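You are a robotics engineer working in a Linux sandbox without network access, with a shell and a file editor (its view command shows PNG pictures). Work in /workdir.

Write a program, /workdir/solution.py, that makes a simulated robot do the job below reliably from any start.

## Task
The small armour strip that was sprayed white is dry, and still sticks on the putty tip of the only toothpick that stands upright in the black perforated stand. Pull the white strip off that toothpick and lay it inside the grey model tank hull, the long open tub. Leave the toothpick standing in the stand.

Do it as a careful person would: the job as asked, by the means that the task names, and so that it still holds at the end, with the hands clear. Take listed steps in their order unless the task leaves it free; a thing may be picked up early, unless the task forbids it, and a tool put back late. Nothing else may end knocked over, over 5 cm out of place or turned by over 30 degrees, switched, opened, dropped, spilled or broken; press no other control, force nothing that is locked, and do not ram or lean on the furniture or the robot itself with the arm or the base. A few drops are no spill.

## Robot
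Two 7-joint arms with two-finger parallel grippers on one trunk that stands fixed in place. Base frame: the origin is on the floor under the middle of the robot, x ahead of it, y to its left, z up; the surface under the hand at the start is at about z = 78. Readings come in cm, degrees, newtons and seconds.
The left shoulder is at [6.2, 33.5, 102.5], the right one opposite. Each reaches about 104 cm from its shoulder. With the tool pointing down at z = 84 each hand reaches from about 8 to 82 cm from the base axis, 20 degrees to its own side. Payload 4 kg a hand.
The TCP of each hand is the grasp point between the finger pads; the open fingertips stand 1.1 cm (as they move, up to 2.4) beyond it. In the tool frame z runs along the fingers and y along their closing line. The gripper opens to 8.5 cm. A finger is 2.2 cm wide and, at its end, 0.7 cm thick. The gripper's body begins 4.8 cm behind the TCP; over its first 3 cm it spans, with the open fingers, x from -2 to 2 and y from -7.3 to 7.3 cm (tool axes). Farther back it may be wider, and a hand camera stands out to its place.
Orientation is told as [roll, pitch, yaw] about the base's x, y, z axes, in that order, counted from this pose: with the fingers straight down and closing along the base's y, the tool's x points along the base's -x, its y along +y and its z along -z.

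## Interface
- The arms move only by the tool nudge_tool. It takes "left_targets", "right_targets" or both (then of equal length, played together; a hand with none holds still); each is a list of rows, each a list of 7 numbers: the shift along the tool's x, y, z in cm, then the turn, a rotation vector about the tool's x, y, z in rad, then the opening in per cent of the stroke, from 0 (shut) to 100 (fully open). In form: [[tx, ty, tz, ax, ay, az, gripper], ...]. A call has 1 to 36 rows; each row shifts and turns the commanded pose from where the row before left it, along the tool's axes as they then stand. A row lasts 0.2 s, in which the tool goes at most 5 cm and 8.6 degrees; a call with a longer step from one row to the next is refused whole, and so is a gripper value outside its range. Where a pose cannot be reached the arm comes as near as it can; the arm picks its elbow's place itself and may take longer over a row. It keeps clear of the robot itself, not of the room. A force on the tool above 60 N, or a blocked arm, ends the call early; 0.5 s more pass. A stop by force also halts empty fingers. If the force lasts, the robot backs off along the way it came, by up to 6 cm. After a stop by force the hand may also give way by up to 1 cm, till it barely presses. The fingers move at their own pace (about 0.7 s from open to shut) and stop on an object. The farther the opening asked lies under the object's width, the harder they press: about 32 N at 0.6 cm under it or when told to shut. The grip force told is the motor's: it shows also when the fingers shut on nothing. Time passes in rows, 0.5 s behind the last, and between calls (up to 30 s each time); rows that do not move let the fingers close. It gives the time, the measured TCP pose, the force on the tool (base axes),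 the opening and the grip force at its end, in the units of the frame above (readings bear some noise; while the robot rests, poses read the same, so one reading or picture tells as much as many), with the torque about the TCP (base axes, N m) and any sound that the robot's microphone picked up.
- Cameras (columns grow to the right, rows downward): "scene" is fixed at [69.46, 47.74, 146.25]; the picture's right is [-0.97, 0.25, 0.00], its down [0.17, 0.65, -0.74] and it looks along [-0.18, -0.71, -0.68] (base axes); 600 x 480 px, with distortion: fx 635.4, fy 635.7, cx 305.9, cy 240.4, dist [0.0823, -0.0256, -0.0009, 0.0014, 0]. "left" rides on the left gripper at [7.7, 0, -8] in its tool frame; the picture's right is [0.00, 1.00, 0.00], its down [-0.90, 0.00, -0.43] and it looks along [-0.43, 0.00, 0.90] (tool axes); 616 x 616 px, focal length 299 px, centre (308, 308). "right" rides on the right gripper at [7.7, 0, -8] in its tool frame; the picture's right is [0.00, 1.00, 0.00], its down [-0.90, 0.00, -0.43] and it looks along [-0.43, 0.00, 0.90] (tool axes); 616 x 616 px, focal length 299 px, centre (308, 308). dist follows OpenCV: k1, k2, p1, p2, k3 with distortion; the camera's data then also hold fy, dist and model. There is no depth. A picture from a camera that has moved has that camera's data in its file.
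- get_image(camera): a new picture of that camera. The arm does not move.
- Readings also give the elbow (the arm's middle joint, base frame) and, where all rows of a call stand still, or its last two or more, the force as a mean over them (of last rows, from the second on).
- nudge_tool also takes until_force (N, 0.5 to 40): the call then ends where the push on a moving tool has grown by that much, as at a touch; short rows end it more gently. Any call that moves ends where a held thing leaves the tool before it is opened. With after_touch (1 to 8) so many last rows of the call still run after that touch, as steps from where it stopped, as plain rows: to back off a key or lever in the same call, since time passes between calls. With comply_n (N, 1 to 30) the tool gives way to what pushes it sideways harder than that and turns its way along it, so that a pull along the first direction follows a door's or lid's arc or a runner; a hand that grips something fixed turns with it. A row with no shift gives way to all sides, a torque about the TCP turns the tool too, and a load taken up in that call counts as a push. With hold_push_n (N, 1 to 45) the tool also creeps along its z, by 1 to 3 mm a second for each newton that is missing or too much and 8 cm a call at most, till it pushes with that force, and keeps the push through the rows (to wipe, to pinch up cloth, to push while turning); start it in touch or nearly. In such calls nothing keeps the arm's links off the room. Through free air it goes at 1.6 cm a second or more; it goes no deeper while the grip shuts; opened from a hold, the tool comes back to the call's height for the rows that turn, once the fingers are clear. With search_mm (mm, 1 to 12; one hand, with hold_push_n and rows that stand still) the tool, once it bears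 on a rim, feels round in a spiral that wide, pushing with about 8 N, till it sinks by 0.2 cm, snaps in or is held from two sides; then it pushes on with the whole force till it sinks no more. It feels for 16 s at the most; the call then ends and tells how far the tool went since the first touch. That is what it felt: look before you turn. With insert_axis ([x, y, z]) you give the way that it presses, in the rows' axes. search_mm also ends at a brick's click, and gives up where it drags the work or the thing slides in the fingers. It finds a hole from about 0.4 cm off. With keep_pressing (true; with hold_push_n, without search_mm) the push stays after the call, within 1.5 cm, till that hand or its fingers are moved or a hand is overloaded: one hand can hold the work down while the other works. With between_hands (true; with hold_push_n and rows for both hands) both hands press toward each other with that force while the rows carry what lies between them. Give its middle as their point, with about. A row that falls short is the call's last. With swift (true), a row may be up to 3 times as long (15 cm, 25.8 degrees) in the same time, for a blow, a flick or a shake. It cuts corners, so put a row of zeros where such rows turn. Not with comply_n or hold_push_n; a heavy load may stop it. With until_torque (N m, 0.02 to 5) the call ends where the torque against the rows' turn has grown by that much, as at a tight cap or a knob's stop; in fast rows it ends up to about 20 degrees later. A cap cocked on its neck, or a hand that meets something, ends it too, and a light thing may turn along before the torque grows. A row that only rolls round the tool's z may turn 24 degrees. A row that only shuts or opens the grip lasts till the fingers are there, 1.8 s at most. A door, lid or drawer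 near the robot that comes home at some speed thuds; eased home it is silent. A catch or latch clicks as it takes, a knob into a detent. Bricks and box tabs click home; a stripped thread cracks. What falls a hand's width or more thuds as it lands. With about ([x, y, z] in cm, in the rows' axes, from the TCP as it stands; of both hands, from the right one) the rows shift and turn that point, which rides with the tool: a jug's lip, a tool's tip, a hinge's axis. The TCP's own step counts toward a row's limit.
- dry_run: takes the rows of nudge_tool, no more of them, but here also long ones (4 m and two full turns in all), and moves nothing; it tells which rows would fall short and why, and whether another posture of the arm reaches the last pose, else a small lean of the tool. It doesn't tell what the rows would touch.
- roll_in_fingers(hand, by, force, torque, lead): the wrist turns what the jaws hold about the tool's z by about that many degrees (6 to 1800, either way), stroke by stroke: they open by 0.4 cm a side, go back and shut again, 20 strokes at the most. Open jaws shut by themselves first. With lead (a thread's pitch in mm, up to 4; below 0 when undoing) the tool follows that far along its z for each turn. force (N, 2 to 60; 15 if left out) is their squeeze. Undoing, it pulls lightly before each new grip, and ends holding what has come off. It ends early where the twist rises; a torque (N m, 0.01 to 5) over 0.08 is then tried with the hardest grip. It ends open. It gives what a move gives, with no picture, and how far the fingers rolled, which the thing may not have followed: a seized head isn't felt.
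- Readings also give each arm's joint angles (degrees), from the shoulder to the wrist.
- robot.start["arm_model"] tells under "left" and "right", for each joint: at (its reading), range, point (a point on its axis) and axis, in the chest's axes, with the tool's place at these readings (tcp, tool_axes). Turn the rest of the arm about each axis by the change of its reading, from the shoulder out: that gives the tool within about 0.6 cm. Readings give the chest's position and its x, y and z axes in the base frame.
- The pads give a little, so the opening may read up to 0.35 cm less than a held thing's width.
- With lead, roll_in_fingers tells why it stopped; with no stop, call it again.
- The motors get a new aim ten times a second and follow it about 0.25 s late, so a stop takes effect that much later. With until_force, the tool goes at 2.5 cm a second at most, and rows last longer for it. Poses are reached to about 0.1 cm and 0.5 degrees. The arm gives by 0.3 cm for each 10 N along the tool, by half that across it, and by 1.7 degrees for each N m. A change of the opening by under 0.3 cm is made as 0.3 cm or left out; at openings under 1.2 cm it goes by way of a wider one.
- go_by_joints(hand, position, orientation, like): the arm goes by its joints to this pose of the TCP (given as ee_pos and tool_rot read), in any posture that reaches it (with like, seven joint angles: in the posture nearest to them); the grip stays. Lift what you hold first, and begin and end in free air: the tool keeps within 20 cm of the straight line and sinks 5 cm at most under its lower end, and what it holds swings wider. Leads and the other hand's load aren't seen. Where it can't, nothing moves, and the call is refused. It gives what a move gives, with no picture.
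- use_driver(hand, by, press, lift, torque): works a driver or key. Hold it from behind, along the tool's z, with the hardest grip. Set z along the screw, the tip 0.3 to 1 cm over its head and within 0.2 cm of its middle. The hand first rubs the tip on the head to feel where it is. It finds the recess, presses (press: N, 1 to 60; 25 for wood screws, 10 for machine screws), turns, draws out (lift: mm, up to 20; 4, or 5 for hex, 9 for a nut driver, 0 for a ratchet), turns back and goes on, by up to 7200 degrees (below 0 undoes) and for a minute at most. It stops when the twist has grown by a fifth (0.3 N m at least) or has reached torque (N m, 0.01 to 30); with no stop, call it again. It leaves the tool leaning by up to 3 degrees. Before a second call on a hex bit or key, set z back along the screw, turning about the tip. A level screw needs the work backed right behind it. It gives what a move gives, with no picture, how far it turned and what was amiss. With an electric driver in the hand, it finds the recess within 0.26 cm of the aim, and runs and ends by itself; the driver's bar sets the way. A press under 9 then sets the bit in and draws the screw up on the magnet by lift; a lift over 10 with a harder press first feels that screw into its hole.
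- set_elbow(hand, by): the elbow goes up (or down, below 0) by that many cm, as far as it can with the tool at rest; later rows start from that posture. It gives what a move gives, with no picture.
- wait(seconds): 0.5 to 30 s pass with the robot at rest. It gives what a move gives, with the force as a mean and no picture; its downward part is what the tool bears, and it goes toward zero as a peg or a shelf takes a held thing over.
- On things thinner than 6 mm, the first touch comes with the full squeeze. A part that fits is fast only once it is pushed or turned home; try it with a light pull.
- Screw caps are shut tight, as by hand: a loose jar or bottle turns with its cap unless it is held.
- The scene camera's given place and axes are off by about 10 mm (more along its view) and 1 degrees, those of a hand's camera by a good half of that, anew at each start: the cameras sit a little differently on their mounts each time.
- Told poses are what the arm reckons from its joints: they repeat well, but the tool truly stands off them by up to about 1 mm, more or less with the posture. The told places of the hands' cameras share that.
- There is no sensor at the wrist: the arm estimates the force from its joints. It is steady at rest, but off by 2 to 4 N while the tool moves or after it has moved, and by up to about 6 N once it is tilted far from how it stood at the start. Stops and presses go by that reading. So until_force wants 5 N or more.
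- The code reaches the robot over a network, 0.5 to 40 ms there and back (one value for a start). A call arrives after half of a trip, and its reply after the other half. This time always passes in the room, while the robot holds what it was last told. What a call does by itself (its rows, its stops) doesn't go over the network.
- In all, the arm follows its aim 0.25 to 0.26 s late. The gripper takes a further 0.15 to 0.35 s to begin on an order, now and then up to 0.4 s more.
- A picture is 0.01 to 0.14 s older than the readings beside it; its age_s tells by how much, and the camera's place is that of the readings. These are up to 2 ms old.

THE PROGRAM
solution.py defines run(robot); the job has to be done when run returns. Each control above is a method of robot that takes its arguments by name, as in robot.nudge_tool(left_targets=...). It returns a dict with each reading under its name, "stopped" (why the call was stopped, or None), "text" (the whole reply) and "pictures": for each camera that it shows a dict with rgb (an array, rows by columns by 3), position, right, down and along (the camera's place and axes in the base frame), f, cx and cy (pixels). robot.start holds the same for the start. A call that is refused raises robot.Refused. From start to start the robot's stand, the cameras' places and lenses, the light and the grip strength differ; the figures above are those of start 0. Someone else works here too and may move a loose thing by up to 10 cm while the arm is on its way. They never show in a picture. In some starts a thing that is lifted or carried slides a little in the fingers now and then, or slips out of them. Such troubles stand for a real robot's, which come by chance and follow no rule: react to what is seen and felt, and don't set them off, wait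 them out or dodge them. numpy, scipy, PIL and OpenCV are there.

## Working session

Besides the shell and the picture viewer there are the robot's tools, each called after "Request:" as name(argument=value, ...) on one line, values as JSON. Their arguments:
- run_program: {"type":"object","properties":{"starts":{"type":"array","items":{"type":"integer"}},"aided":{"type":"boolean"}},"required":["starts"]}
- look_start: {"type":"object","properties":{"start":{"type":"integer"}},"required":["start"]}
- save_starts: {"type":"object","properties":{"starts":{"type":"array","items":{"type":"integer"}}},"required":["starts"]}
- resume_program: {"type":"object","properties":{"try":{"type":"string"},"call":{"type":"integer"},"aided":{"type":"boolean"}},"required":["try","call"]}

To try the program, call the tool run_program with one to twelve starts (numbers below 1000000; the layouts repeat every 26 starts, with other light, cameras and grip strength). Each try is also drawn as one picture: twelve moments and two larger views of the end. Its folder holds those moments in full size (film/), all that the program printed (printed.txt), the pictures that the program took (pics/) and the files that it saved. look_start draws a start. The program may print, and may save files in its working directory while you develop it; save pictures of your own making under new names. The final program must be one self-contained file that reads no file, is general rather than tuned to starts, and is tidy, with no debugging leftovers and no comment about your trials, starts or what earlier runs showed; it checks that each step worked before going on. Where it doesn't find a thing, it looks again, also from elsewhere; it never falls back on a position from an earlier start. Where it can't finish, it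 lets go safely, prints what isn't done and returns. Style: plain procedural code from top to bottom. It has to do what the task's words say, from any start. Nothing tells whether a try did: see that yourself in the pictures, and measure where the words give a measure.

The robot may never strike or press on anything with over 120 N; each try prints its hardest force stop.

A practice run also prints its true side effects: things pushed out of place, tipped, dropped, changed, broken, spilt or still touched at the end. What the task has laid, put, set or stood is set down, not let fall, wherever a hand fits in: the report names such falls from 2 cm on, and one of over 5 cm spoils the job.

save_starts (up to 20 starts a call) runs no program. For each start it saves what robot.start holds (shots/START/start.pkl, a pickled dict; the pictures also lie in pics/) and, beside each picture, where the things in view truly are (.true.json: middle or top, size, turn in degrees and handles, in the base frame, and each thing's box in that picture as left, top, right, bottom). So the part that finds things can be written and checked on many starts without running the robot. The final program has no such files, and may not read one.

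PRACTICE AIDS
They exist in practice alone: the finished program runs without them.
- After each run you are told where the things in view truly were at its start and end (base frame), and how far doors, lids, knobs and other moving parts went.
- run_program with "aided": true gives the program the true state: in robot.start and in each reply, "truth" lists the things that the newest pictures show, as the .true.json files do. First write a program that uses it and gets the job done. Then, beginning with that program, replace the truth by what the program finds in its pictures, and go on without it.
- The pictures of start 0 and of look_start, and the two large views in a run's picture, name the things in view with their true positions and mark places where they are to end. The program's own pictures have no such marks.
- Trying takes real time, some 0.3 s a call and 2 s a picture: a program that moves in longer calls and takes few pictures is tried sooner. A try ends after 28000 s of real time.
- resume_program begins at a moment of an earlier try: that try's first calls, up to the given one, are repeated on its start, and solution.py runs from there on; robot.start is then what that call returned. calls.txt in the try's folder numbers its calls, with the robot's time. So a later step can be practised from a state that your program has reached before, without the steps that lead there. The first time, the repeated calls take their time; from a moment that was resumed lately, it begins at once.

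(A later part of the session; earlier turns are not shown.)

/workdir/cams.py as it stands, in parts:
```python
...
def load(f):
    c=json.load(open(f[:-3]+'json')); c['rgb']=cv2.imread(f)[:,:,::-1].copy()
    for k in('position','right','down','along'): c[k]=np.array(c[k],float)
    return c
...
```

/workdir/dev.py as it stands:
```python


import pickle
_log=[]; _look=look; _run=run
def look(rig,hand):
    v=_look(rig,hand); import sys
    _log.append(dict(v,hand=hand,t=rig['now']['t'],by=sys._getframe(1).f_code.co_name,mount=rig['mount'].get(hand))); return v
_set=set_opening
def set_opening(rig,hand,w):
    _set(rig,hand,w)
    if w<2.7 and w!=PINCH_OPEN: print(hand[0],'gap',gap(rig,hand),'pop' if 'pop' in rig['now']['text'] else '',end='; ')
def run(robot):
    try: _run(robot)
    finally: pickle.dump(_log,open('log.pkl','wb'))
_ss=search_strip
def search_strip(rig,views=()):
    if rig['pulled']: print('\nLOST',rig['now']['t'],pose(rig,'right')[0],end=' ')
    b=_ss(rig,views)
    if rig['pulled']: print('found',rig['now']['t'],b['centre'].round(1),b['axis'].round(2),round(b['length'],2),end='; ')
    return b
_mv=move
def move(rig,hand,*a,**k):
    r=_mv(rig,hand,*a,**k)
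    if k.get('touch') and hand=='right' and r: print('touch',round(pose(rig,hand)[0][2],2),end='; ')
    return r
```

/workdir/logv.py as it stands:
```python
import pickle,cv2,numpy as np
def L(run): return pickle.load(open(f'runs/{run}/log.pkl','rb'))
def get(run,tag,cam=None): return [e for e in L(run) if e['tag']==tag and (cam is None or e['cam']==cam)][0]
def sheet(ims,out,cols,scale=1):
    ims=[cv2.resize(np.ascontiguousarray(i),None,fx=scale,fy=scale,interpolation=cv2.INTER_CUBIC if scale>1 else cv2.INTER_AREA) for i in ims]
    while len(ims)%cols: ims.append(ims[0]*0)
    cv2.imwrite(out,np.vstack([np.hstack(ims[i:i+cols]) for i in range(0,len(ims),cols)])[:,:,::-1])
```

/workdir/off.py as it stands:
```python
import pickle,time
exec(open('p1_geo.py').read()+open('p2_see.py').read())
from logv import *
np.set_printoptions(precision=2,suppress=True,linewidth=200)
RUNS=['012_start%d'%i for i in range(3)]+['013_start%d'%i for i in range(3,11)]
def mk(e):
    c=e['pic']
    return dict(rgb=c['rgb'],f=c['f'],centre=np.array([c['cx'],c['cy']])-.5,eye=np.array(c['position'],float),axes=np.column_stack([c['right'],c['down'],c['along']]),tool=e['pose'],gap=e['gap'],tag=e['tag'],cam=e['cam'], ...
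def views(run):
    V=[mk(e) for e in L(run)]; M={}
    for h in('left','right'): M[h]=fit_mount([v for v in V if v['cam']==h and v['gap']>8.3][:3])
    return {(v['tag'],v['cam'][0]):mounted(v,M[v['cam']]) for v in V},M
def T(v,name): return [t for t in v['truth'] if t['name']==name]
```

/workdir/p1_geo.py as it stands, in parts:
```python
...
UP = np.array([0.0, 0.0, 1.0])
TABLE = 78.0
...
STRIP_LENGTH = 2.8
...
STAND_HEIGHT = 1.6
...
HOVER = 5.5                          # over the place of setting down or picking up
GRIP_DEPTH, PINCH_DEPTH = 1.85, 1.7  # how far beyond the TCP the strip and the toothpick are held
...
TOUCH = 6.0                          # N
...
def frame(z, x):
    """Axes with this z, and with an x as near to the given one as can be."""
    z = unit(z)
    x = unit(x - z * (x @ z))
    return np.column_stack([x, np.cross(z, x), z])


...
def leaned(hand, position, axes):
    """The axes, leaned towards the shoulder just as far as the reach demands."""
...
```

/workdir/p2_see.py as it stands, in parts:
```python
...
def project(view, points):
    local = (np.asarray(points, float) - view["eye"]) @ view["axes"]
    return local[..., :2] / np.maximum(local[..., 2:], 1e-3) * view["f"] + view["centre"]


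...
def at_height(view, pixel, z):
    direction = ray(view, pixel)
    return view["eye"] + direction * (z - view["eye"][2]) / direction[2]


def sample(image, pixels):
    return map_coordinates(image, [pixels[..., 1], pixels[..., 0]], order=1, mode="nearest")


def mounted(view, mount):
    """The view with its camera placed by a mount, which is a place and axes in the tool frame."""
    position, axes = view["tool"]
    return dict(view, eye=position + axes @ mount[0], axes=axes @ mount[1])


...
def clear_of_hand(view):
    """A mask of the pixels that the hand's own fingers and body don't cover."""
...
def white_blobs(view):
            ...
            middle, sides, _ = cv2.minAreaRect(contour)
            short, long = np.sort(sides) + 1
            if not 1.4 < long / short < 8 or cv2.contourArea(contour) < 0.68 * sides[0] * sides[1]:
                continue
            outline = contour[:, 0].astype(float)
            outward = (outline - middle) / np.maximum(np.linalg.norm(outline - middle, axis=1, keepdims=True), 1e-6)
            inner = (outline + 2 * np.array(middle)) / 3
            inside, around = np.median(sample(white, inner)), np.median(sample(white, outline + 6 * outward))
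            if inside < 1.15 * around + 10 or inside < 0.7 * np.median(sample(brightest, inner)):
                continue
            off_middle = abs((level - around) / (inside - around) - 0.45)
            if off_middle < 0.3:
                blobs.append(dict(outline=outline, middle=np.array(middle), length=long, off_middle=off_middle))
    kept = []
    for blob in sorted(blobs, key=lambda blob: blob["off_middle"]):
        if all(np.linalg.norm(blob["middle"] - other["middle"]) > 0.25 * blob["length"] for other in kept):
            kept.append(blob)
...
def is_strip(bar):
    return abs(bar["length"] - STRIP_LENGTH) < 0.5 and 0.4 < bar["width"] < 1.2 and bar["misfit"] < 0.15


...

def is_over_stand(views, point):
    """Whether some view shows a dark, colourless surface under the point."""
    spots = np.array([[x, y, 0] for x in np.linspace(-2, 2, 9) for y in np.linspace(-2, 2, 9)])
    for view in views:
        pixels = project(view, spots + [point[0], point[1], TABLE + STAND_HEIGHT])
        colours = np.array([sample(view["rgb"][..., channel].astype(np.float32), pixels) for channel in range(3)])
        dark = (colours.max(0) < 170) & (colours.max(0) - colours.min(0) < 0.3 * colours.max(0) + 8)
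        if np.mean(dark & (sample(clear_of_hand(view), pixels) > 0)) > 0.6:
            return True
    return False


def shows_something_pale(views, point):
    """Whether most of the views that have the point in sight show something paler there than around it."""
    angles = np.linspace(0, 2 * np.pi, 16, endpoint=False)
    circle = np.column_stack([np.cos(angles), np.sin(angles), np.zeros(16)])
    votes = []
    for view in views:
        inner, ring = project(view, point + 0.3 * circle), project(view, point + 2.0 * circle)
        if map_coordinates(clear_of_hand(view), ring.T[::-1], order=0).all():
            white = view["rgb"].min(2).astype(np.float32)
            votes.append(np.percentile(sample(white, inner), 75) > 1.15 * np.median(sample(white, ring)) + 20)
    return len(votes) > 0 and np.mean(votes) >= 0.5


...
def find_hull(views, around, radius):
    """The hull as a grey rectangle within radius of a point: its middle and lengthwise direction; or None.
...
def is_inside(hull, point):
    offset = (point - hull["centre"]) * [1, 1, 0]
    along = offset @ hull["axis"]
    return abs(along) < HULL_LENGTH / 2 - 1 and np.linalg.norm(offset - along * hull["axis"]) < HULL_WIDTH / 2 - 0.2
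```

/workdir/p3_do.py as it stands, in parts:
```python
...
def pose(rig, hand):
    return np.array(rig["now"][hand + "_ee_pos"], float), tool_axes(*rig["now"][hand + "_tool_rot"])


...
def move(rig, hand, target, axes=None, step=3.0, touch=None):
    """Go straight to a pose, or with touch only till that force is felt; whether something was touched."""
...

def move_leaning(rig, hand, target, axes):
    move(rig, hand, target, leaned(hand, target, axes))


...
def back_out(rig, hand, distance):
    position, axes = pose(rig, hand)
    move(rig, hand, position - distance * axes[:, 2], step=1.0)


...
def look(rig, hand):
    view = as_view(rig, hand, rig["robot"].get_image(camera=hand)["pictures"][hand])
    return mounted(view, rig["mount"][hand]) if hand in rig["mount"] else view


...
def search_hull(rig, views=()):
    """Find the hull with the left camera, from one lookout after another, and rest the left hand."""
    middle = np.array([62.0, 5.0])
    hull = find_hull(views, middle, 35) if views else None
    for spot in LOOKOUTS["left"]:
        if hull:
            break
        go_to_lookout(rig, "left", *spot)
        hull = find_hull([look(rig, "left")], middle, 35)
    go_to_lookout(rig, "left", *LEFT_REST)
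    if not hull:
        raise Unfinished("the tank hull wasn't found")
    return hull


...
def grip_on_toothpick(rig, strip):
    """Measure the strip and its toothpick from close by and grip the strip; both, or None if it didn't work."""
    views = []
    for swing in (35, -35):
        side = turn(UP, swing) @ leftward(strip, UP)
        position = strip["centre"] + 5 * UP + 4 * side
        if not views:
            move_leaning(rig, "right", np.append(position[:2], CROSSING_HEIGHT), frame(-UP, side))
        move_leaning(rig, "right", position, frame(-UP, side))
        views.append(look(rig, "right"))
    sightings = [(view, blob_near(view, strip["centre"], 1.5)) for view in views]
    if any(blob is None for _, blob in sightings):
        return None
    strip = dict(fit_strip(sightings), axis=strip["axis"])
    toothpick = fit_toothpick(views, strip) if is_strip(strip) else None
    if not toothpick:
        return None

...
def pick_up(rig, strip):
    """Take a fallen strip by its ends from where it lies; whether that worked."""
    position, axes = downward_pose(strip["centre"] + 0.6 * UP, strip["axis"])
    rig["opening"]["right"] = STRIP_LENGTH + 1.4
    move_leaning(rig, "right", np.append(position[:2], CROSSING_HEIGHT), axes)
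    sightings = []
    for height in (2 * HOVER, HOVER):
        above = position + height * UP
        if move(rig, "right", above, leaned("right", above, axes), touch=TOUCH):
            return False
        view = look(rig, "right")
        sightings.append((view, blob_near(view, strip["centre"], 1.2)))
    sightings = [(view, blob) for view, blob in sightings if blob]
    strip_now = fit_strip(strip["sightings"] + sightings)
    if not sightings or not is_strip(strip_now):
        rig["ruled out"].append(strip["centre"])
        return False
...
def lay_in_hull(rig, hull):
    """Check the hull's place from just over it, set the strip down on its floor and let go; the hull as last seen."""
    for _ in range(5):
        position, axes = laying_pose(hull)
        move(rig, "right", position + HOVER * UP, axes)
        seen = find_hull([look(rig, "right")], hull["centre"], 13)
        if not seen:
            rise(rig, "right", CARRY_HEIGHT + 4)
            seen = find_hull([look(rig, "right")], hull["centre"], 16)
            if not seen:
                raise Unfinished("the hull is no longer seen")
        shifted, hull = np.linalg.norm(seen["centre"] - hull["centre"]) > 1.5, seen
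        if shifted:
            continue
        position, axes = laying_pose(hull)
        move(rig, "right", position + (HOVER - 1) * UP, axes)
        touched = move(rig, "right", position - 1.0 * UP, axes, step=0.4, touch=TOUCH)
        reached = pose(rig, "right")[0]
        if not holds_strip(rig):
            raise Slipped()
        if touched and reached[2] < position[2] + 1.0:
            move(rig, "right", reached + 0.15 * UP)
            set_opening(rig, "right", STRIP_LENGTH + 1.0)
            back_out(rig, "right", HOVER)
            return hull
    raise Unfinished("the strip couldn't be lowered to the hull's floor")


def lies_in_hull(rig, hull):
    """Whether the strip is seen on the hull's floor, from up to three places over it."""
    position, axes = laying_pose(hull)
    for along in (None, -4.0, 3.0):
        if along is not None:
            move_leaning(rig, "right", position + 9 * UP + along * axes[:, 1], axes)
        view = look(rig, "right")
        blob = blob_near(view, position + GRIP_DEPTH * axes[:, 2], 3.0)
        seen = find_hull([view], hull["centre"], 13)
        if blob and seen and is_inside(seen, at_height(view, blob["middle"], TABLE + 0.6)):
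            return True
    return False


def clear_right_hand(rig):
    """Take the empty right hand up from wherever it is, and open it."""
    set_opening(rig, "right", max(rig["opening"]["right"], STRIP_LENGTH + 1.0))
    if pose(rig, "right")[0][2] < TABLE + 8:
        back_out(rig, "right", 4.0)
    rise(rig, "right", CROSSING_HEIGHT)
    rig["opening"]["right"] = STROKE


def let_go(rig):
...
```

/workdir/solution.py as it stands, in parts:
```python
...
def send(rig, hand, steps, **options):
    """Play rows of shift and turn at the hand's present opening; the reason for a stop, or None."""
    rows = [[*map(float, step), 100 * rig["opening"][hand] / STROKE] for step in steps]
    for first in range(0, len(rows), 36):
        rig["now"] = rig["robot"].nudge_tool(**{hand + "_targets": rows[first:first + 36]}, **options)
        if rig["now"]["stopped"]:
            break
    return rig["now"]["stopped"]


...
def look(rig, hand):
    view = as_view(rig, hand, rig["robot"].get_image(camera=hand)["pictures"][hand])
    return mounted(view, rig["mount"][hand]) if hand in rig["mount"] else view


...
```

View /workdir/m1.png

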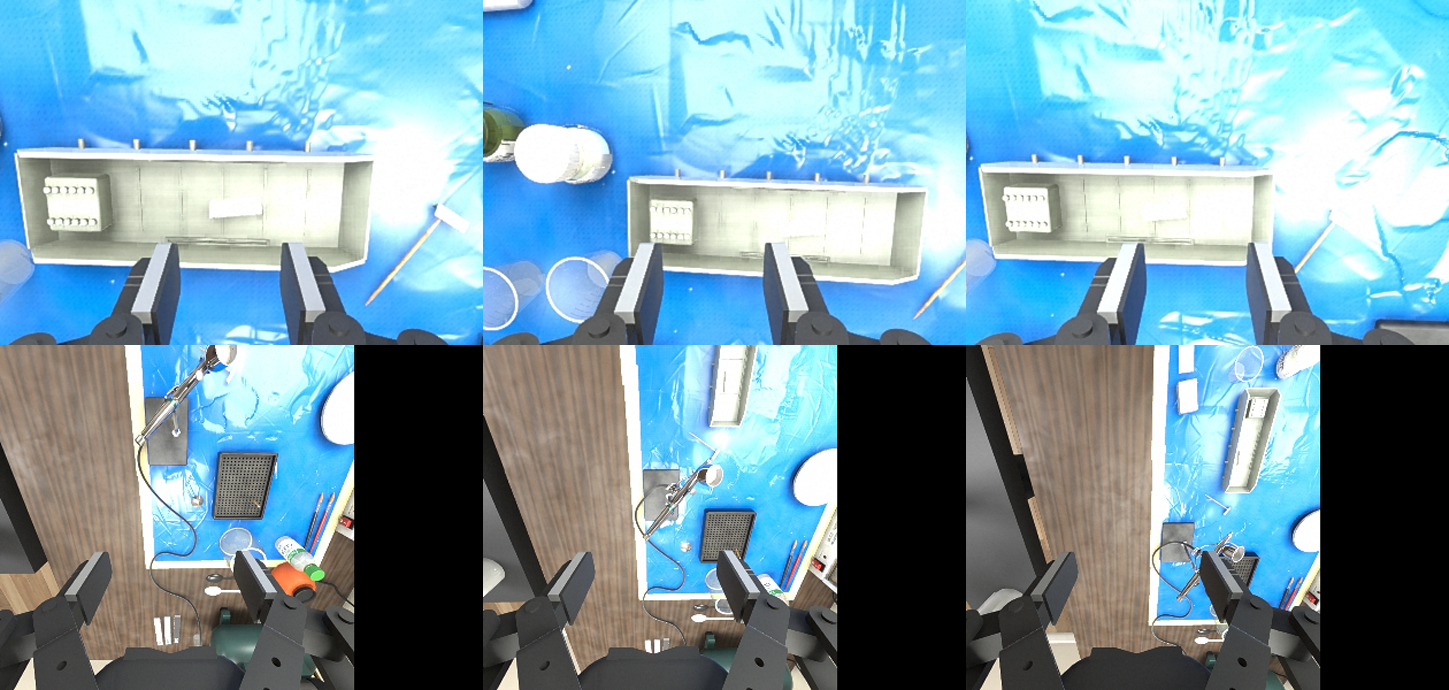

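```bash
cd /workdir && python3 - <<'E'
s=open('p2_see.py').read()
i=s.index('def is_over_stand'); j=s.index('def shows_something_pale')
s=s[:i]+'''def is_over_stand(views, point):
    """Whether some view shows a dark, colourless plate with a regular grid of holes near under the point."""
    offsets = (np.arange(64) - 31.5) * 0.1
    x, y = np.meshgrid(point[0] + offsets, point[1] + offsets)
    plate = np.stack([x, y, np.full_like(x, TABLE + STAND_HEIGHT)], -1)
    frequency = np.hypot(*np.meshgrid(*[np.fft.fftfreq(64, 0.1)] * 2))
    for view in views:
        pixels = project(view, plate).astype(np.float32)
        rgb = cv2.remap(view["rgb"], pixels, None, cv2.INTER_LINEAR).astype(np.float32)
        dark = (rgb.max(2) < 190) & (np.ptp(rgb, axis=2) < 0.3 * rgb.max(2) + 8)
        dark &= cv2.remap(clear_of_hand(view), pixels, None, cv2.INTER_NEAREST) > 0
        if dark.mean() < 0.5:
            continue
        grey = np.log(rgb.mean(2) + 10)
        texture = np.clip(grey - cv2.medianBlur(grey, 5), -0.3, 0.3) * dark
        power = abs(np.fft.fft2(texture * np.outer(*[np.hanning(64)] * 2))) ** 2
        band = np.sort(power[(frequency > 1.2) & (frequency < 2.5)])
        DBG.append((band[-12:].sum() / band.sum(), band[-1] ** 0.5))
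        if band[-12:].sum() > 0.4 * band.sum():
            return True
    return False


'''+s[j:]
open('p2_see.py','w').write(s)
E
cat > t1.py <<'E'
import off
from off import *
off.DBG=DBG=[]
A=pickle.load(open('views.pkl','rb'))
for run,V in A.items():
    c=np.array(T(V['view0','r'],'painted armour strip')[0]['centre']); DBG.clear()
    for k in('lookout','lookout2','view0'): is_over_stand([V[k,'r']],c)
    print(run,np.array(DBG).ravel())
for run in('015_start9','015_start6'):
    l=L(run); c=np.array([73.4,-21.6,84.3]); DBG.clear()
    for v in l[2:4]:
        is_over_stand([mounted(v,l[4]['mount'])],c)
    print(run,np.array(DBG).ravel())
DBG.clear(); rng=np.random.default_rng(0); P=[]
vs=[v for v in L('015_start9') if v['by']=='search_strip']+[V[k,'r'] for V in A.values() for k in('lookout','start')]
for v in vs:
    for _ in range(150):
        p=np.array([rng.uniform(25,100),rng.uniform(-70,30),84])
        if 58<p[0]<82 and -31<p[1]<-3: continue
        if is_over_stand([v],p): P.append((*p[:2],*DBG[-1]))
D=np.array(DBG); print(len(D),np.percentile(D,[50,90,99,100],axis=0),len(P),np.array(P)[:12])
E
python3 t1.py
```

```text
012_start0 [ 0.5  46.15  0.48 47.71  0.5  50.2 ]
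012_start1 [ 0.5  53.27  0.46 48.79  0.5  50.14]
012_start2 [ 0.5  46.37  0.45 45.2   0.5  50.19]
013_start3 [ 0.51 52.49  0.49 50.62  0.5  50.77]
013_start4 [ 0.52 50.07  0.49 50.88  0.5  50.83]
013_start5 [ 0.5  49.51  0.43 49.99  0.5  51.54]
013_start6 [ 0.52 46.01  0.51 48.14  0.52 51.83]
013_start7 [ 0.52 40.47  0.45 41.08  0.5  50.65]
013_start8 [ 0.5  51.74  0.47 52.55  0.5  49.9 ]
013_start9 [ 0.53 49.31  0.49 47.79  0.52 51.61]
013_start10 [ 0.5  49.34  0.47 49.23  0.49 50.39]
015_start9 [ 0.48 46.41  0.47 47.79]
015_start6 [ 0.48 46.62  0.48 46.25]
1331 [[ 0.2   1.79]
 [ 0.38  5.22]
 [ 0.55 15.12]
 [ 0.62 21.34]] 111 [[ 50.21 -54.97   0.48   2.79]
 [ 48.7  -51.73   0.62   3.47]
 [ 64.26 -61.11   0.45  10.37]
 [ 48.98 -51.25   0.54   3.28]
 [ 62.24 -53.65   0.41   6.75]
 [ 65.61 -58.74   0.46  14.  ]
 [ 67.8  -60.62   0.41   5.1 ]
 [ 42.19  -0.47   0.44   2.54]
 [ 62.57 -51.66   0.45   6.72]
 [ 35.73 -68.63   0.48   1.6 ]
 [ 65.07 -53.43   0.45   3.3 ]
 [ 53.94  -8.88   0.42  17.89]]
```

```bash
cd /workdir && python3 - <<'E'
s=open('p2_see.py').read()
i=s.index('        power = abs(np.fft'); j=s.index('def shows_something_pale')
s=s[:i]+'''        spectrum = abs(np.fft.fft2(texture * np.outer(*[np.hanning(64)] * 2)))
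        if spectrum[(frequency > 1.2) & (frequency < 2.5)].max() > 28:
            return True
    return False


'''+s[j:]
s=s.replace('''    return abs(bar["length"] - STRIP_LENGTH) < 0.5 and 0.4 < bar["width"] < 1.2 and bar["misfit"] < 0.15''','''    return (abs(bar["length"] - STRIP_LENGTH) < 0.5 and 0.4 < bar["width"] < 1.2 and abs(bar["axis"][2]) < 0.6
            and bar["misfit"] < 0.15)''')
s=s.replace("if inside < 1.15 * around + 10 or","if inside < around + 20 or")
open('p2_see.py','w').write(s)

s=open('p3_do.py').read()
s=s.replace('''def move_leaning(rig, hand, target, axes):
    move(rig, hand, target, leaned(hand, target, axes))''','''def move_leaning(rig, hand, target, axes, **options):
    return move(rig, hand, target, leaned(hand, target, axes), **options)''')
s=s.replace('''        move_leaning(rig, "right", position, frame(-UP, side))
        views.append''','''        if move_leaning(rig, "right", position, frame(-UP, side), touch=2 * TOUCH):
            return None
        views.append''')
s=s.replace('''        above = position + height * UP
        if move(rig, "right", above, leaned("right", above, axes), touch=TOUCH):''','''        if move_leaning(rig, "right", position + height * UP, axes, touch=2 * TOUCH):''')
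s=s.replace('''            back_out(rig, "right", HOVER)
            return hull''','''            return hull''')
i=s.index('def lies_in_hull'); j=s.index('def clear_right_hand')
s=s[:i]+'''def lies_in_hull(rig, hull):
    """Back the opened hand out, looking for the strip on the hull's floor: first in the hand's shade, then from higher up.

    Where glare turns the whole floor white, it has to do that the hull is seen around the place of letting go.
    """
    position, axes = pose(rig, "right")
    spot = position + GRIP_DEPTH * axes[:, 2]
    seen = glare = False
    for distance in (2.5, HOVER - 2.5, 3.0):
        back_out(rig, "right", distance)
        view = look(rig, "right")
        blob = blob_near(view, spot, 2.5)
        if blob:
            spot, seen = at_height(view, blob["middle"], TABLE + 0.7), True
        floor = project(view, spot + np.outer([-3.0, -2.5, 2.5, 3.0], hull["axis"]))
        glare = glare or sample(view["rgb"].min(2).astype(np.float32), floor).max() > 225
        hull_now = find_hull([view], hull["centre"], 13) if distance > 2.5 else None
        if seen and hull_now:
            break
    return (seen or glare) and is_inside(hull_now or hull, spot)


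'''+s[j:]
open('p3_do.py','w').write(s)
E
cat >> dev.py <<'E'
_bn=blob_near
def blob_near(view,p,tol):
    b=_bn(view,p,tol); import sys
    if sys._getframe(1).f_code.co_name=='lies_in_hull': print('Y' if b else 'n',end='')
    return b
E
cat p1_geo.py p2_see.py p3_do.py dev.py > solution.py && python3 -c "import solution"
```

```text
(no output)
```

Request:
run_program(starts=[9,11,12,13,14,15,16,17])

```text
start 9: the program ran to its end; ended at 87 s after 54 calls; force stops 0; side effects: none; picture: runs/016_start9/film.png
truly, at the start (base frame, cm): toothpick with putty middle [74.5, -21.9, 81.3], turned -10.0 degrees; airbrush needle stop middle [54.5, -10.5, 93.9], turned to 0.0 degrees (shut 0.0, open 270.0); airbrush trigger middle [60.5, -4.7, 92.0], turned to -0.0 degrees (shut 0.0, open 22.0); airbrush middle [59.1, -5.5, 90.8], turned -134.0 degrees; model stowage box middle [56.0, 20.0, 79.0], turned -80.0 degrees; braided air hose middle [57.3, -33.0, 79.9]; long side armour plate middle [55.3, 26.9, 78.2], turned -84.0 degrees; mixing cup middle [64.0, 23.5, 80.0], turned -90.0 degrees; mixing cup middle [63.0, 29.5, 80.0], turned -90.0 degrees; model tank hull middle [68.0, 12.4, 79.6], turned -90.0 degrees; short side armour plate middle [56.3, 34.7, 78.2], turned -98.0 degrees; airbrush cup lid middle [63.0, -22.5, 78.5], turned -90.0 degrees; toothpick with putty middle [64.9, 1.1, 78.3], turned 59.0 degrees; paint jar cap middle [72.0, 24.5, 82.6], turned -98.0 degrees; airbrush holder middle [57.7, -8.6, 85.2], turned -90.0 degrees; small bent armour plate middle [67.4, -0.9, 78.5], turned 59.0 degrees
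truly, at the end (base frame, cm): toothpick with putty middle [74.5, -21.8, 81.3], turned -15.0 degrees; painted armour strip middle [67.4, 10.6, 78.5], turned -102.0 degrees; model tank hull middle [68.0, 12.4, 79.6], turned -90.0 degrees; airbrush trigger middle [60.5, -4.7, 92.0], turned to -0.0 degrees (shut 0.0, open 22.0); airbrush middle [59.1, -5.5, 90.8], turned -134.0 degrees; toothpick with putty middle [64.9, 1.1, 78.3], turned 59.0 degrees; small bent armour plate middle [67.4, -0.9, 78.5], turned 59.0 degrees; paint jar cap middle [72.0, 24.5, 82.6], turned -98.0 degrees; mixing cup middle [64.0, 23.5, 80.0], turned -90.0 degrees; model stowage box middle [56.0, 20.0, 79.0], turned -80.0 degrees; paint jar middle [72.0, 24.5, 80.5], turned -98.0 degrees; mixing cup middle [63.0, 29.5, 80.0], turned -90.0 degrees; paint jar cap middle [73.2, 30.3, 82.6], turned -86.0 degrees; airbrush needle stop middle [54.5, -10.5, 93.9], turned to 0.0 degrees (shut 0.0, open 270.0); paint jar middle [73.2, 30.3, 80.5], turned -86.0 degrees; long side armour plate middle [55.3, 26.9, 78.2], turned -84.0 degrees
truly, parts that move: airbrush needle stop turns from 0 (shut) to 270 (open) degrees: 0 at the start, 0 to 0 on the way, 0 at the end; airbrush trigger turns from 0 (shut) to 22 (open) degrees: -0 at the start, -0 to -0 on the way, -0 at the end; pressure knob turns from 0 (shut) to 300 (open) degrees: 150 at the start, 150 to 150 on the way, 150 at the end; turntable platter turns from 0 (shut) to 360 (open) degrees: 0 at the start, 0 to 0 on the way, 0 at the end; extractor switch turns from -12 (shut) to 12 (open) degrees: -12 at the start, -12 to -12 on the way, -12 at the end
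r gap 2.75 ; l gap 0.19 ; touch 81.06; YnThe strip lies in the hull.

start 11: the program ran to its end; ended at 132 s after 86 calls; force stops 0; side effects: none; picture: runs/016_start11/film.png
truly, at the start (base frame, cm): toothpick with putty middle [69.5, -16.9, 81.3], turned -10.0 degrees; airbrush trigger middle [55.5, 0.4, 92.0], turned to -0.0 degrees (shut 0.0, open 22.0); airbrush middle [54.1, -0.5, 90.8], turned -134.0 degrees; airbrush needle stop middle [49.5, -5.5, 93.9], turned to 0.0 degrees (shut 0.0, open 270.0); model stowage box middle [51.0, 25.0, 79.0], turned -80.0 degrees; model tank hull middle [63.0, 17.4, 79.6], turned -90.0 degrees; mixing cup middle [59.0, 28.5, 80.0], turned -90.0 degrees; toothpick with putty middle [59.9, 6.1, 78.3], turned 59.0 degrees; paint jar cap middle [67.0, 29.5, 82.6], turned -98.0 degrees; small bent armour plate middle [62.4, 4.1, 78.5], turned 59.0 degrees; long side armour plate middle [50.3, 31.9, 78.2], turned -84.0 degrees; mixing cup middle [58.0, 34.5, 80.0], turned -90.0 degrees; paint jar middle [67.0, 29.5, 80.5], turned -98.0 degrees; airbrush holder middle [52.7, -3.6, 85.2], turned -90.0 degrees; paint jar cap middle [68.2, 35.3, 82.6], turned -86.0 degrees; paint jar middle [68.2, 35.3, 80.5], turned -86.0 degrees
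truly, at the end (base frame, cm): toothpick with putty middle [69.5, -16.9, 81.3], turned -11.0 degrees; airbrush trigger middle [55.5, 0.4, 92.0], turned to -0.0 degrees (shut 0.0, open 22.0); airbrush middle [54.1, -0.5, 90.8], turned -134.0 degrees; airbrush needle stop middle [49.5, -5.5, 93.9], turned to 0.0 degrees (shut 0.0, open 270.0); model stowage box middle [51.0, 25.0, 79.0], turned -80.0 degrees; model tank hull middle [63.0, 17.4, 79.6], turned -90.0 degrees; mixing cup middle [59.0, 28.5, 80.0], turned -90.0 degrees; toothpick with putty middle [59.9, 6.1, 78.3], turned 59.0 degrees; paint jar cap middle [67.0, 29.5, 82.6], turned -98.0 degrees; long side armour plate middle [50.3, 31.9, 78.2], turned -84.0 degrees; small bent armour plate middle [62.4, 4.1, 78.5], turned 59.0 degrees; short side armour plate middle [51.3, 39.7, 78.2], turned -98.0 degrees; mixing cup middle [58.0, 34.5, 80.0], turned -90.0 degrees; model tank turret middle [52.9, 52.5, 79.6], turned -42.0 degrees; paint jar middle [67.0, 29.5, 80.5], turned -98.0 degrees; airbrush holder middle [52.7, -3.6, 85.2], turned -90.0 degrees
truly, parts that move: airbrush trigger turns from 0 (shut) to 22 (open) degrees: -0 at the start, -0 to -0 on the way, -0 at the end; airbrush needle stop turns from 0 (shut) to 270 (open) degrees: 0 at the start, 0 to 0 on the way, 0 at the end; pressure knob turns from 0 (shut) to 300 (open) degrees: 150 at the start, 150 to 150 on the way, 150 at the end; turntable platter turns from 0 (shut) to 360 (open) degrees: 0 at the start, 0 to 0 on the way, 0 at the end; extractor switch turns from -12 (shut) to 12 (open) degrees: -12 at the start, -12 to -12 on the way, -12 at the end; shaker cup slides from 0 (shut) to 4 (open) mm: -0 at the start, -0 to -0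 on the way, -0 at the end; tank drain lever turns from 0 (shut) to 90 (open) degrees: 0 at the start, 0 to 0 on the way, 0 at the end; compressor switch turns from -12 (shut) to 12 (open) degrees: 12 at the start, 12 to 12 on the way, 12 at the end
r gap 2.76 ; l gap 0.2 ; 
LOST 73.9 [ 67.22 -17.39 102.09] found 77.9 [ 62.2 -26.8  77.9] [-0.65 -0.65 -0.39] 2.99; 
LOST 101.9 [ 62.24 -26.79 102.03] Not done: the strip isn't in the hull; the white strip wasn't found.

start 12: the program ran to its end; ended at 89 s after 54 calls; force stops 0; side effects: none; picture: runs/016_start12/film.png
truly, at the start (base frame, cm): toothpick with putty middle [74.5, -21.9, 81.3], turned -10.0 degrees; airbrush needle stop middle [54.5, -10.5, 93.9], turned to 0.0 degrees (shut 0.0, open 270.0); braided air hose middle [57.3, -33.0, 79.9]; airbrush trigger middle [60.5, -4.7, 92.0], turned to -0.0 degrees (shut 0.0, open 22.0); airbrush middle [59.1, -5.5, 90.8], turned -134.0 degrees; airbrush cup lid middle [63.0, -22.5, 78.5], turned -90.0 degrees; model stowage box middle [56.0, 20.0, 79.0], turned -80.0 degrees; airbrush holder middle [57.7, -8.6, 85.2], turned -90.0 degrees; painted armour strip middle [73.4, -21.6, 84.3], turned -10.0 degrees; long side armour plate middle [55.3, 26.9, 78.2], turned -84.0 degrees; spray-out pot middle [73.0, -33.0, 82.3], turned -90.0 degrees; mixing cup middle [64.0, 23.5, 80.0], turned -90.0 degrees; mixing cup middle [63.0, 29.5, 80.0], turned -90.0 degrees; perforated parts stand middle [72.0, -19.4, 79.2], turned -90.0 degrees; short side armour plate middle [56.3, 34.7, 78.2], turned -98.0 degrees; model tank hull middle [68.0, 12.4, 79.6], turned -90.0 degrees
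truly, at the end (base frame, cm): toothpick with putty middle [74.5, -21.9, 81.3], turned -12.0 degrees; painted armour strip middle [67.9, 10.4, 78.5], turned -90.0 degrees; model tank hull middle [68.0, 12.4, 79.6], turned -90.0 degrees; airbrush trigger middle [60.5, -4.7, 92.0], turned to -0.0 degrees (shut 0.0, open 22.0); airbrush middle [59.1, -5.5, 90.8], turned -134.0 degrees; toothpick with putty middle [64.9, 1.1, 78.3], turned 59.0 degrees; small bent armour plate middle [67.4, -0.9, 78.5], turned 59.0 degrees; paint jar cap middle [72.0, 24.5, 82.6], turned -98.0 degrees; mixing cup middle [64.0, 23.5, 80.0], turned -90.0 degrees; model stowage box middle [56.0, 20.0, 79.0], turned -80.0 degrees; paint jar middle [72.0, 24.5, 80.5], turned -98.0 degrees; mixing cup middle [63.0, 29.5, 80.0], turned -90.0 degrees; paint jar cap middle [73.2, 30.3, 82.6], turned -86.0 degrees; airbrush needle stop middle [54.5, -10.5, 93.9], turned to 0.0 degrees (shut 0.0, open 270.0); paint jar middle [73.2, 30.3, 80.5], turned -86.0 degrees; long side armour plate middle [55.3, 26.9, 78.2], turned -84.0 degrees
truly, parts that move: airbrush needle stop turns from 0 (shut) to 270 (open) degrees: 0 at the start, 0 to 0 on the way, 0 at the end; airbrush trigger turns from 0 (shut) to 22 (open) degrees: -0 at the start, -0 to -0 on the way, -0 at the end; pressure knob turns from 0 (shut) to 300 (open) degrees: 150 at the start, 150 to 150 on the way, 150 at the end; turntable platter turns from 0 (shut) to 360 (open) degrees: 0 at the start, 0 to 0 on the way, 0 at the end; extractor switch turns from -12 (shut) to 12 (open) degrees: -12 at the start, -12 to -12 on the way, -12 at the end
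r gap 2.76 ; l gap 0.21 ; touch 81.05; YYThe strip lies in the hull.

start 13: the program ran to its end; ended at 90 s after 54 calls; force stops 0; side effects: none; picture: runs/016_start13/film.png
truly, at the start (base frame, cm): toothpick with putty middle [74.5, -16.9, 81.3], turned -10.0 degrees; airbrush trigger middle [60.5, 0.3, 92.0], turned to -0.0 degrees (shut 0.0, open 22.0); airbrush middle [59.1, -0.5, 90.8], turned -134.0 degrees; model stowage box middle [56.0, 25.0, 79.0], turned -80.0 degrees; airbrush needle stop middle [54.5, -5.5, 93.9], turned to 0.0 degrees (shut 0.0, open 270.0); long side armour plate middle [55.3, 31.9, 78.2], turned -84.0 degrees; mixing cup middle [64.0, 28.5, 80.0], turned -90.0 degrees; model tank hull middle [68.0, 17.4, 79.6], turned -90.0 degrees; mixing cup middle [63.0, 34.5, 80.0], turned -90.0 degrees; paint jar cap middle [72.0, 29.5, 82.6], turned -98.0 degrees; toothpick with putty middle [64.9, 6.1, 78.3], turned 59.0 degrees; short side armour plate middle [56.3, 39.7, 78.2], turned -98.0 degrees; paint jar middle [72.0, 29.5, 80.5], turned -98.0 degrees; small bent armour plate middle [67.4, 4.1, 78.5], turned 59.0 degrees; paint jar cap middle [73.2, 35.3, 82.6], turned -86.0 degrees; mixing cup middle [64.5, 40.5, 80.0], turned -90.0 degrees
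truly, at the end (base frame, cm): toothpick with putty middle [74.5, -16.8, 81.3], turned -13.0 degrees; painted armour strip middle [68.0, 15.5, 78.5], turned -87.0 degrees; model tank hull middle [68.0, 17.4, 79.6], turned -90.0 degrees; airbrush trigger middle [60.5, 0.3, 92.0], turned to -0.0 degrees (shut 0.0, open 22.0); airbrush middle [59.1, -0.5, 90.8], turned -134.0 degrees; toothpick with putty middle [64.9, 6.1, 78.3], turned 59.0 degrees; small bent armour plate middle [67.4, 4.1, 78.5], turned 59.0 degrees; mixing cup middle [64.0, 28.5, 80.0], turned -90.0 degrees; paint jar cap middle [72.0, 29.5, 82.6], turned -98.0 degrees; model stowage box middle [56.0, 25.0, 79.0], turned -80.0 degrees; paint jar middle [72.0, 29.5, 80.5], turned -98.0 degrees; mixing cup middle [63.0, 34.5, 80.0], turned -90.0 degrees; paint jar cap middle [73.2, 35.3, 82.6], turned -86.0 degrees; airbrush needle stop middle [54.5, -5.5, 93.9], turned to 0.0 degrees (shut 0.0, open 270.0); long side armour plate middle [55.3, 31.9, 78.2], turned -84.0 degrees; paint jar middle [73.2, 35.3, 80.5], turned -86.0 degrees
truly, parts that move: airbrush trigger turns from 0 (shut) to 22 (open) degrees: -0 at the start, -0 to -0 on the way, -0 at the end; airbrush needle stop turns from 0 (shut) to 270 (open) degrees: 0 at the start, 0 to 0 on the way, 0 at the end; pressure knob turns from 0 (shut) to 300 (open) degrees: 150 at the start, 150 to 150 on the way, 150 at the end; turntable platter turns from 0 (shut) to 360 (open) degrees: 0 at the start, 0 to 0 on the way, 0 at the end; extractor switch turns from -12 (shut) to 12 (open) degrees: -12 at the start, -12 to -12 on the way, -12 at the end
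r gap 2.76 ; l gap 0.19 ; touch 81.15; YYThe strip lies in the hull.

start 14: the program ran to its end; ended at 87 s after 54 calls; force stops 0; side effects: none; picture: runs/016_start14/film.png
truly, at the start (base frame, cm): toothpick with putty middle [69.5, -16.9, 81.3], turned -10.0 degrees; airbrush trigger middle [55.5, 0.4, 92.0], turned to -0.0 degrees (shut 0.0, open 22.0); airbrush middle [54.1, -0.5, 90.8], turned -134.0 degrees; airbrush needle stop middle [49.5, -5.5, 93.9], turned to 0.0 degrees (shut 0.0, open 270.0); braided air hose middle [52.3, -28.0, 79.9]; model stowage box middle [51.0, 25.0, 79.0], turned -80.0 degrees; long side armour plate middle [50.3, 31.9, 78.2], turned -84.0 degrees; mixing cup middle [59.0, 28.5, 80.0], turned -90.0 degrees; model tank hull middle [63.0, 17.4, 79.6], turned -90.0 degrees; toothpick with putty middle [59.9, 6.1, 78.3], turned 59.0 degrees; airbrush cup lid middle [58.0, -17.5, 78.5], turned -90.0 degrees; spray-out pot middle [68.0, -28.0, 82.3], turned -90.0 degrees; airbrush holder middle [52.7, -3.6, 85.2], turned -90.0 degrees; painted armour strip middle [68.4, -16.6, 84.3], turned -10.0 degrees; small bent armour plate middle [62.4, 4.1, 78.5], turned 59.0 degrees; mixing cup middle [58.0, 34.5, 80.0], turned -90.0 degrees
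truly, at the end (base frame, cm): toothpick with putty middle [69.4, -16.9, 81.3], turned -10.0 degrees; painted armour strip middle [63.0, 15.3, 78.5], turned -90.0 degrees; model tank hull middle [63.1, 17.4, 79.6], turned -90.0 degrees; airbrush trigger middle [55.5, 0.4, 92.0], turned to -0.0 degrees (shut 0.0, open 22.0); airbrush middle [54.1, -0.5, 90.8], turned -134.0 degrees; toothpick with putty middle [59.9, 6.1, 78.3], turned 59.0 degrees; small bent armour plate middle [62.4, 4.1, 78.5], turned 59.0 degrees; paint jar cap middle [67.0, 29.5, 82.6], turned -98.0 degrees; mixing cup middle [59.0, 28.5, 80.0], turned -90.0 degrees; paint jar middle [67.0, 29.5, 80.5], turned -98.0 degrees; model stowage box middle [51.0, 25.0, 79.0], turned -80.0 degrees; paint jar cap middle [68.2, 35.3, 82.6], turned -86.0 degrees; mixing cup middle [58.0, 34.5, 80.0], turned -90.0 degrees; airbrush needle stop middle [49.5, -5.5, 93.9], turned to 0.0 degrees (shut 0.0, open 270.0); paint jar middle [68.2, 35.3, 80.5], turned -86.0 degrees; long side armour plate middle [50.3, 31.9, 78.2], turned -84.0 degrees
truly, parts that move: airbrush trigger turns from 0 (shut) to 22 (open) degrees: -0 at the start, -0 to -0 on the way, -0 at the end; airbrush needle stop turns from 0 (shut) to 270 (open) degrees: 0 at the start, 0 to 0 on the way, 0 at the end; pressure knob turns from 0 (shut) to 300 (open) degrees: 150 at the start, 150 to 150 on the way, 150 at the end; turntable platter turns from 0 (shut) to 360 (open) degrees: 0 at the start, 0 to 0 on the way, 0 at the end; extractor switch turns from -12 (shut) to 12 (open) degrees: -12 at the start, -12 to -12 on the way, -12 at the end
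r gap 2.77 ; l gap 0.2 ; touch 80.96; YYThe strip lies in the hull.

start 15: the program ran to its end; ended at 87 s after 54 calls; force stops 0; side effects: none; picture: runs/016_start15/film.png
truly, at the start (base frame, cm): toothpick with putty middle [74.5, -21.9, 81.3], turned -10.0 degrees; airbrush needle stop middle [54.5, -10.5, 93.9], turned to 0.0 degrees (shut 0.0, open 270.0); airbrush trigger middle [60.5, -4.7, 92.0], turned to -0.0 degrees (shut 0.0, open 22.0); airbrush middle [59.1, -5.5, 90.8], turned -134.0 degrees; braided air hose middle [57.3, -33.0, 79.9]; model stowage box middle [56.0, 20.0, 79.0], turned -80.0 degrees; airbrush cup lid middle [63.0, -22.5, 78.5], turned -90.0 degrees; long side armour plate middle [55.3, 26.9, 78.2], turned -84.0 degrees; mixing cup middle [64.0, 23.5, 80.0], turned -90.0 degrees; airbrush holder middle [57.7, -8.6, 85.2], turned -90.0 degrees; model tank hull middle [68.0, 12.4, 79.6], turned -90.0 degrees; toothpick with putty middle [64.9, 1.1, 78.3], turned 59.0 degrees; painted armour strip middle [73.4, -21.6, 84.3], turned -10.0 degrees; mixing cup middle [63.0, 29.5, 80.0], turned -90.0 degrees; spray-out pot middle [73.0, -33.0, 82.3], turned -90.0 degrees; small bent armour plate middle [67.4, -0.9, 78.5], turned 59.0 degrees
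truly, at the end (base frame, cm): toothpick with putty middle [74.5, -21.9, 81.3], turned -11.0 degrees; painted armour strip middle [67.6, 10.5, 78.5], turned -89.0 degrees; model tank hull middle [68.0, 12.4, 79.6], turned -90.0 degrees; airbrush trigger middle [60.5, -4.7, 92.0], turned to -0.0 degrees (shut 0.0, open 22.0); airbrush middle [59.1, -5.5, 90.8], turned -134.0 degrees; toothpick with putty middle [64.9, 1.1, 78.3], turned 59.0 degrees; small bent armour plate middle [67.4, -0.9, 78.5], turned 59.0 degrees; paint jar cap middle [72.0, 24.5, 82.6], turned -98.0 degrees; mixing cup middle [64.0, 23.5, 80.0], turned -90.0 degrees; model stowage box middle [56.0, 20.0, 79.0], turned -80.0 degrees; paint jar middle [72.0, 24.5, 80.5], turned -98.0 degrees; mixing cup middle [63.0, 29.5, 80.0], turned -90.0 degrees; paint jar cap middle [73.2, 30.3, 82.6], turned -86.0 degrees; airbrush needle stop middle [54.5, -10.5, 93.9], turned to 0.0 degrees (shut 0.0, open 270.0); long side armour plate middle [55.3, 26.9, 78.2], turned -84.0 degrees; paint jar middle [73.2, 30.3, 80.5], turned -86.0 degrees
truly, parts that move: airbrush needle stop turns from 0 (shut) to 270 (open) degrees: 0 at the start, 0 to 0 on the way, 0 at the end; airbrush trigger turns from 0 (shut) to 22 (open) degrees: -0 at the start, -0 to -0 on the way, -0 at the end; pressure knob turns from 0 (shut) to 300 (open) degrees: 150 at the start, 150 to 150 on the way, 150 at the end; turntable platter turns from 0 (shut) to 360 (open) degrees: 0 at the start, 0 to 0 on the way, 0 at the end
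r gap 2.77 ; l gap 0.2 pop; touch 81.17; YYThe strip lies in the hull.

start 16: the program ran to its end; ended at 88 s after 54 calls; force stops 0; side effects: none; picture: runs/016_start16/film.png
truly, at the start (base frame, cm): toothpick with putty middle [74.5, -16.9, 81.3], turned -10.0 degrees; airbrush trigger middle [60.5, 0.3, 92.0], turned to -0.0 degrees (shut 0.0, open 22.0); airbrush middle [59.1, -0.5, 90.8], turned -134.0 degrees; airbrush needle stop middle [54.5, -5.5, 93.9], turned to 0.0 degrees (shut 0.0, open 270.0); braided air hose middle [57.3, -28.0, 79.9]; model stowage box middle [56.0, 25.0, 79.0], turned -80.0 degrees; mixing cup middle [64.0, 28.5, 80.0], turned -90.0 degrees; long side armour plate middle [55.3, 31.9, 78.2], turned -84.0 degrees; model tank hull middle [68.0, 17.4, 79.6], turned -90.0 degrees; airbrush cup lid middle [63.0, -17.5, 78.5], turned -90.0 degrees; toothpick with putty middle [64.9, 6.1, 78.3], turned 59.0 degrees; mixing cup middle [63.0, 34.5, 80.0], turned -90.0 degrees; paint jar cap middle [72.0, 29.5, 82.6], turned -98.0 degrees; small bent armour plate middle [67.4, 4.1, 78.5], turned 59.0 degrees; painted armour strip middle [73.4, -16.6, 84.3], turned -10.0 degrees; spray-out pot middle [73.0, -28.0, 82.3], turned -90.0 degrees
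truly, at the end (base frame, cm): toothpick with putty middle [74.5, -16.9, 81.3], turned -11.0 degrees; painted armour strip middle [68.0, 15.4, 78.5], turned -90.0 degrees; model tank hull middle [68.0, 17.5, 79.6], turned -90.0 degrees; airbrush trigger middle [60.5, 0.3, 92.0], turned to -0.0 degrees (shut 0.0, open 22.0); airbrush middle [59.1, -0.5, 90.8], turned -134.0 degrees; toothpick with putty middle [64.9, 6.1, 78.3], turned 59.0 degrees; small bent armour plate middle [67.4, 4.1, 78.5], turned 59.0 degrees; mixing cup middle [64.0, 28.5, 80.0], turned -90.0 degrees; paint jar cap middle [72.0, 29.5, 82.6], turned -98.0 degrees; model stowage box middle [56.0, 25.0, 79.0], turned -80.0 degrees; paint jar middle [72.0, 29.5, 80.5], turned -98.0 degrees; mixing cup middle [63.0, 34.5, 80.0], turned -90.0 degrees; airbrush needle stop middle [54.5, -5.5, 93.9], turned to 0.0 degrees (shut 0.0, open 270.0); paint jar cap middle [73.2, 35.3, 82.6], turned -86.0 degrees; long side armour plate middle [55.3, 31.9, 78.2], turned -84.0 degrees; paint jar middle [73.2, 35.3, 80.5], turned -86.0 degrees
truly, parts that move: airbrush trigger turns from 0 (shut) to 22 (open) degrees: -0 at the start, -0 to -0 on the way, -0 at the end; airbrush needle stop turns from 0 (shut) to 270 (open) degrees: 0 at the start, 0 to 0 on the way, 0 at the end; pressure knob turns from 0 (shut) to 300 (open) degrees: 150 at the start, 150 to 150 on the way, 150 at the end; compressor switch turns from -12 (shut) to 12 (open) degrees: 12 at the start, 12 to 12 on the way, 12 at the end; turntable platter turns from 0 (shut) to 360 (open) degrees: 0 at the start, 0 to 0 on the way, 0 at the end
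r gap 2.77 ; l gap 0.19 ; touch 81.12; YYThe strip lies in the hull.

start 17: the program ran to its end; ended at 165 s after 98 calls; force stops 0; side effects: none; picture: runs/016_start17/film.png
truly, at the start (base frame, cm): toothpick with putty middle [69.5, -16.9, 81.3], turned -10.0 degrees; airbrush trigger middle [55.5, 0.4, 92.0], turned to -0.0 degrees (shut 0.0, open 22.0); airbrush middle [54.1, -0.5, 90.8], turned -134.0 degrees; airbrush needle stop middle [49.5, -5.5, 93.9], turned to 0.0 degrees (shut 0.0, open 270.0); model stowage box middle [51.0, 25.0, 79.0], turned -80.0 degrees; model tank hull middle [63.0, 17.4, 79.6], turned -90.0 degrees; mixing cup middle [59.0, 28.5, 80.0], turned -90.0 degrees; toothpick with putty middle [59.9, 6.1, 78.3], turned 59.0 degrees; paint jar cap middle [67.0, 29.5, 82.6], turned -98.0 degrees; small bent armour plate middle [62.4, 4.1, 78.5], turned 59.0 degrees; long side armour plate middle [50.3, 31.9, 78.2], turned -84.0 degrees; mixing cup middle [58.0, 34.5, 80.0], turned -90.0 degrees; braided air hose middle [52.3, -28.0, 79.9]; paint jar middle [67.0, 29.5, 80.5], turned -98.0 degrees; airbrush holder middle [52.7, -3.6, 85.2], turned -90.0 degrees; paint jar cap middle [68.2, 35.3, 82.6], turned -86.0 degrees
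truly, at the end (base frame, cm): toothpick with putty middle [69.5, -16.9, 81.3], turned -12.0 degrees; airbrush trigger middle [55.5, 0.4, 92.0], turned to -0.0 degrees (shut 0.0, open 22.0); airbrush middle [54.1, -0.5, 90.8], turned -134.0 degrees; painted armour strip middle [53.5, 15.8, 78.2], turned -78.0 degrees; model tank hull middle [63.0, 17.4, 79.6], turned -90.0 degrees; model stowage box middle [51.0, 25.0, 79.0], turned -80.0 degrees; toothpick with putty middle [59.9, 6.1, 78.3], turned 59.0 degrees; airbrush needle stop middle [49.5, -5.5, 93.9], turned to 0.0 degrees (shut 0.0, open 270.0); mixing cup middle [59.0, 28.5, 80.0], turned -90.0 degrees; small bent armour plate middle [62.4, 4.1, 78.5], turned 59.0 degrees; paint jar cap middle [67.0, 29.5, 82.6], turned -98.0 degrees; long side armour plate middle [50.3, 31.9, 78.2], turned -84.0 degrees; paint jar middle [67.0, 29.5, 80.5], turned -98.0 degrees; airbrush holder middle [52.7, -3.6, 85.2], turned -90.0 degrees; mixing cup middle [58.0, 34.5, 80.0], turned -90.0 degrees; paint jar cap middle [68.2, 35.3, 82.6], turned -86.0 degrees
truly, parts that move: airbrush trigger turns from 0 (shut) to 22 (open) degrees: -0 at the start, -0 to -0 on the way, -0 at the end; airbrush needle stop turns from 0 (shut) to 270 (open) degrees: 0 at the start, 0 to 0 on the way, 0 at the end; pressure knob turns from 0 (shut) to 300 (open) degrees: 150 at the start, 150 to 150 on the way, 150 at the end; compressor switch turns from -12 (shut) to 12 (open) degrees: 12 at the start, 12 to 12 on the way, 12 at the end; turntable platter turns from 0 (shut) to 360 (open) degrees: 0 at the start, 0 to 0 on the way, 0 at the end; extractor switch turns from -12 (shut) to 12 (open) degrees: -12 at the start, -12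 to -12 on the way, -12 at the end
r gap 2.75 ; l gap 0.2 ; 
LOST 77.6 [ 63.65  13.75 102.06] found 87.0 [41.6 10.5 78.4] [ 0.58 -0.79  0.19] 2.66; touch 80.25; r gap 2.75 ; 
LOST 125.0 [ 62.81  15.71 101.97] found 136.4 [54.6 14.8 78.3] [-0.97 -0.16  0.2 ] 2.81; touch 80.3; r gap 2.75 ; Not done: the strip isn't in the hull; the left hand can't reach [ 53.  16. 106.].
```

```bash
cd /workdir && cp solution.py good_v2.py; sed -n '40,52p' runs/016_start11/calls.txt | tr '\n' ';'; echo; sed -n '38,85p' runs/016_start17/calls.txt | sed 's/nudge_tool/n/;s/get_image/G/;s/ s / /' | tr '\n' ';'; cat > t1.py <<'E'
from logv import *
l=L('016_start11'); print([(v['by'][:6],v['t']) for v in l])
ims=[v['rgb'] for v in l if v['by']=='search_strip'][:2]+[v['rgb'] for v in l if v['by']=='pick_up'][:2]
sheet(ims,'m1.png',2,1.0)
E
python3 t1.py
```

```text
40 68.1 s nudge_tool;41 69.2 s nudge_tool;42 70.9 s nudge_tool;43 72.4 s nudge_tool;44 73.9 s nudge_tool;45 76.2 s nudge_tool;46 76.2 s get_image;47 77.9 s nudge_tool;48 78.0 s get_image;49 82.9 s nudge_tool;50 88.0 s nudge_tool;51 88.0 s get_image;52 91.0 s nudge_tool;
38 62.8 n;39 62.8 G;40 66.3 n;41 67.4 n;42 70.7 n;43 73.2 n;44 74.4 n;45 75.9 n;46 77.6 n;47 81.3 n;48 81.3 G;49 83.0 n;50 83.0 G;51 84.9 n;52 85.0 G;53 87.0 n;54 87.0 G;55 89.5 n;56 94.5 n;57 94.5 G;58 97.5 n;59 97.5 G;60 98.9 n;61 102.2 n;62 103.1 n;63 105.0 n;64 106.9 n;65 109.8 n;66 109.9 G;67 113.5 n;68 115.6 n;69 117.5 n;70 119.8 n;71 121.6 n;72 123.1 n;73 125.0 n;74 128.9 n;75 128.9 G;76 130.5 n;77 130.5 G;78 132.4 n;79 132.4 G;80 134.5 n;81 134.5 G;82 136.4 n;83 136.5 G;84 139.3 n;85 144.3 n;[('calibr', 1.1), ('calibr', 2.5), ('calibr', 9.9), ('calibr', 11.7), ('grip_o', 19.8), ('grip_o', 22.7), ('grip_o', 26.4), ('sight_', 41.7), ('sight_', 54.0), ('search',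 64.4), ('search', 76.2), ('search', 77.9), ('pick_u', 88.0), ('pick_u', 91.0), ('search', 94.0), ('search', 106.6), ('search', 108.1), ('search', 110.1), ('search', 112.0), ('search', 113.9), ('search', 115.8), ('search', 117.8), ('search', 119.7), ('search', 121.7), ('search', 123.8), ('search', 125.8), ('search', 127.9), ('search', 130.5)]
```

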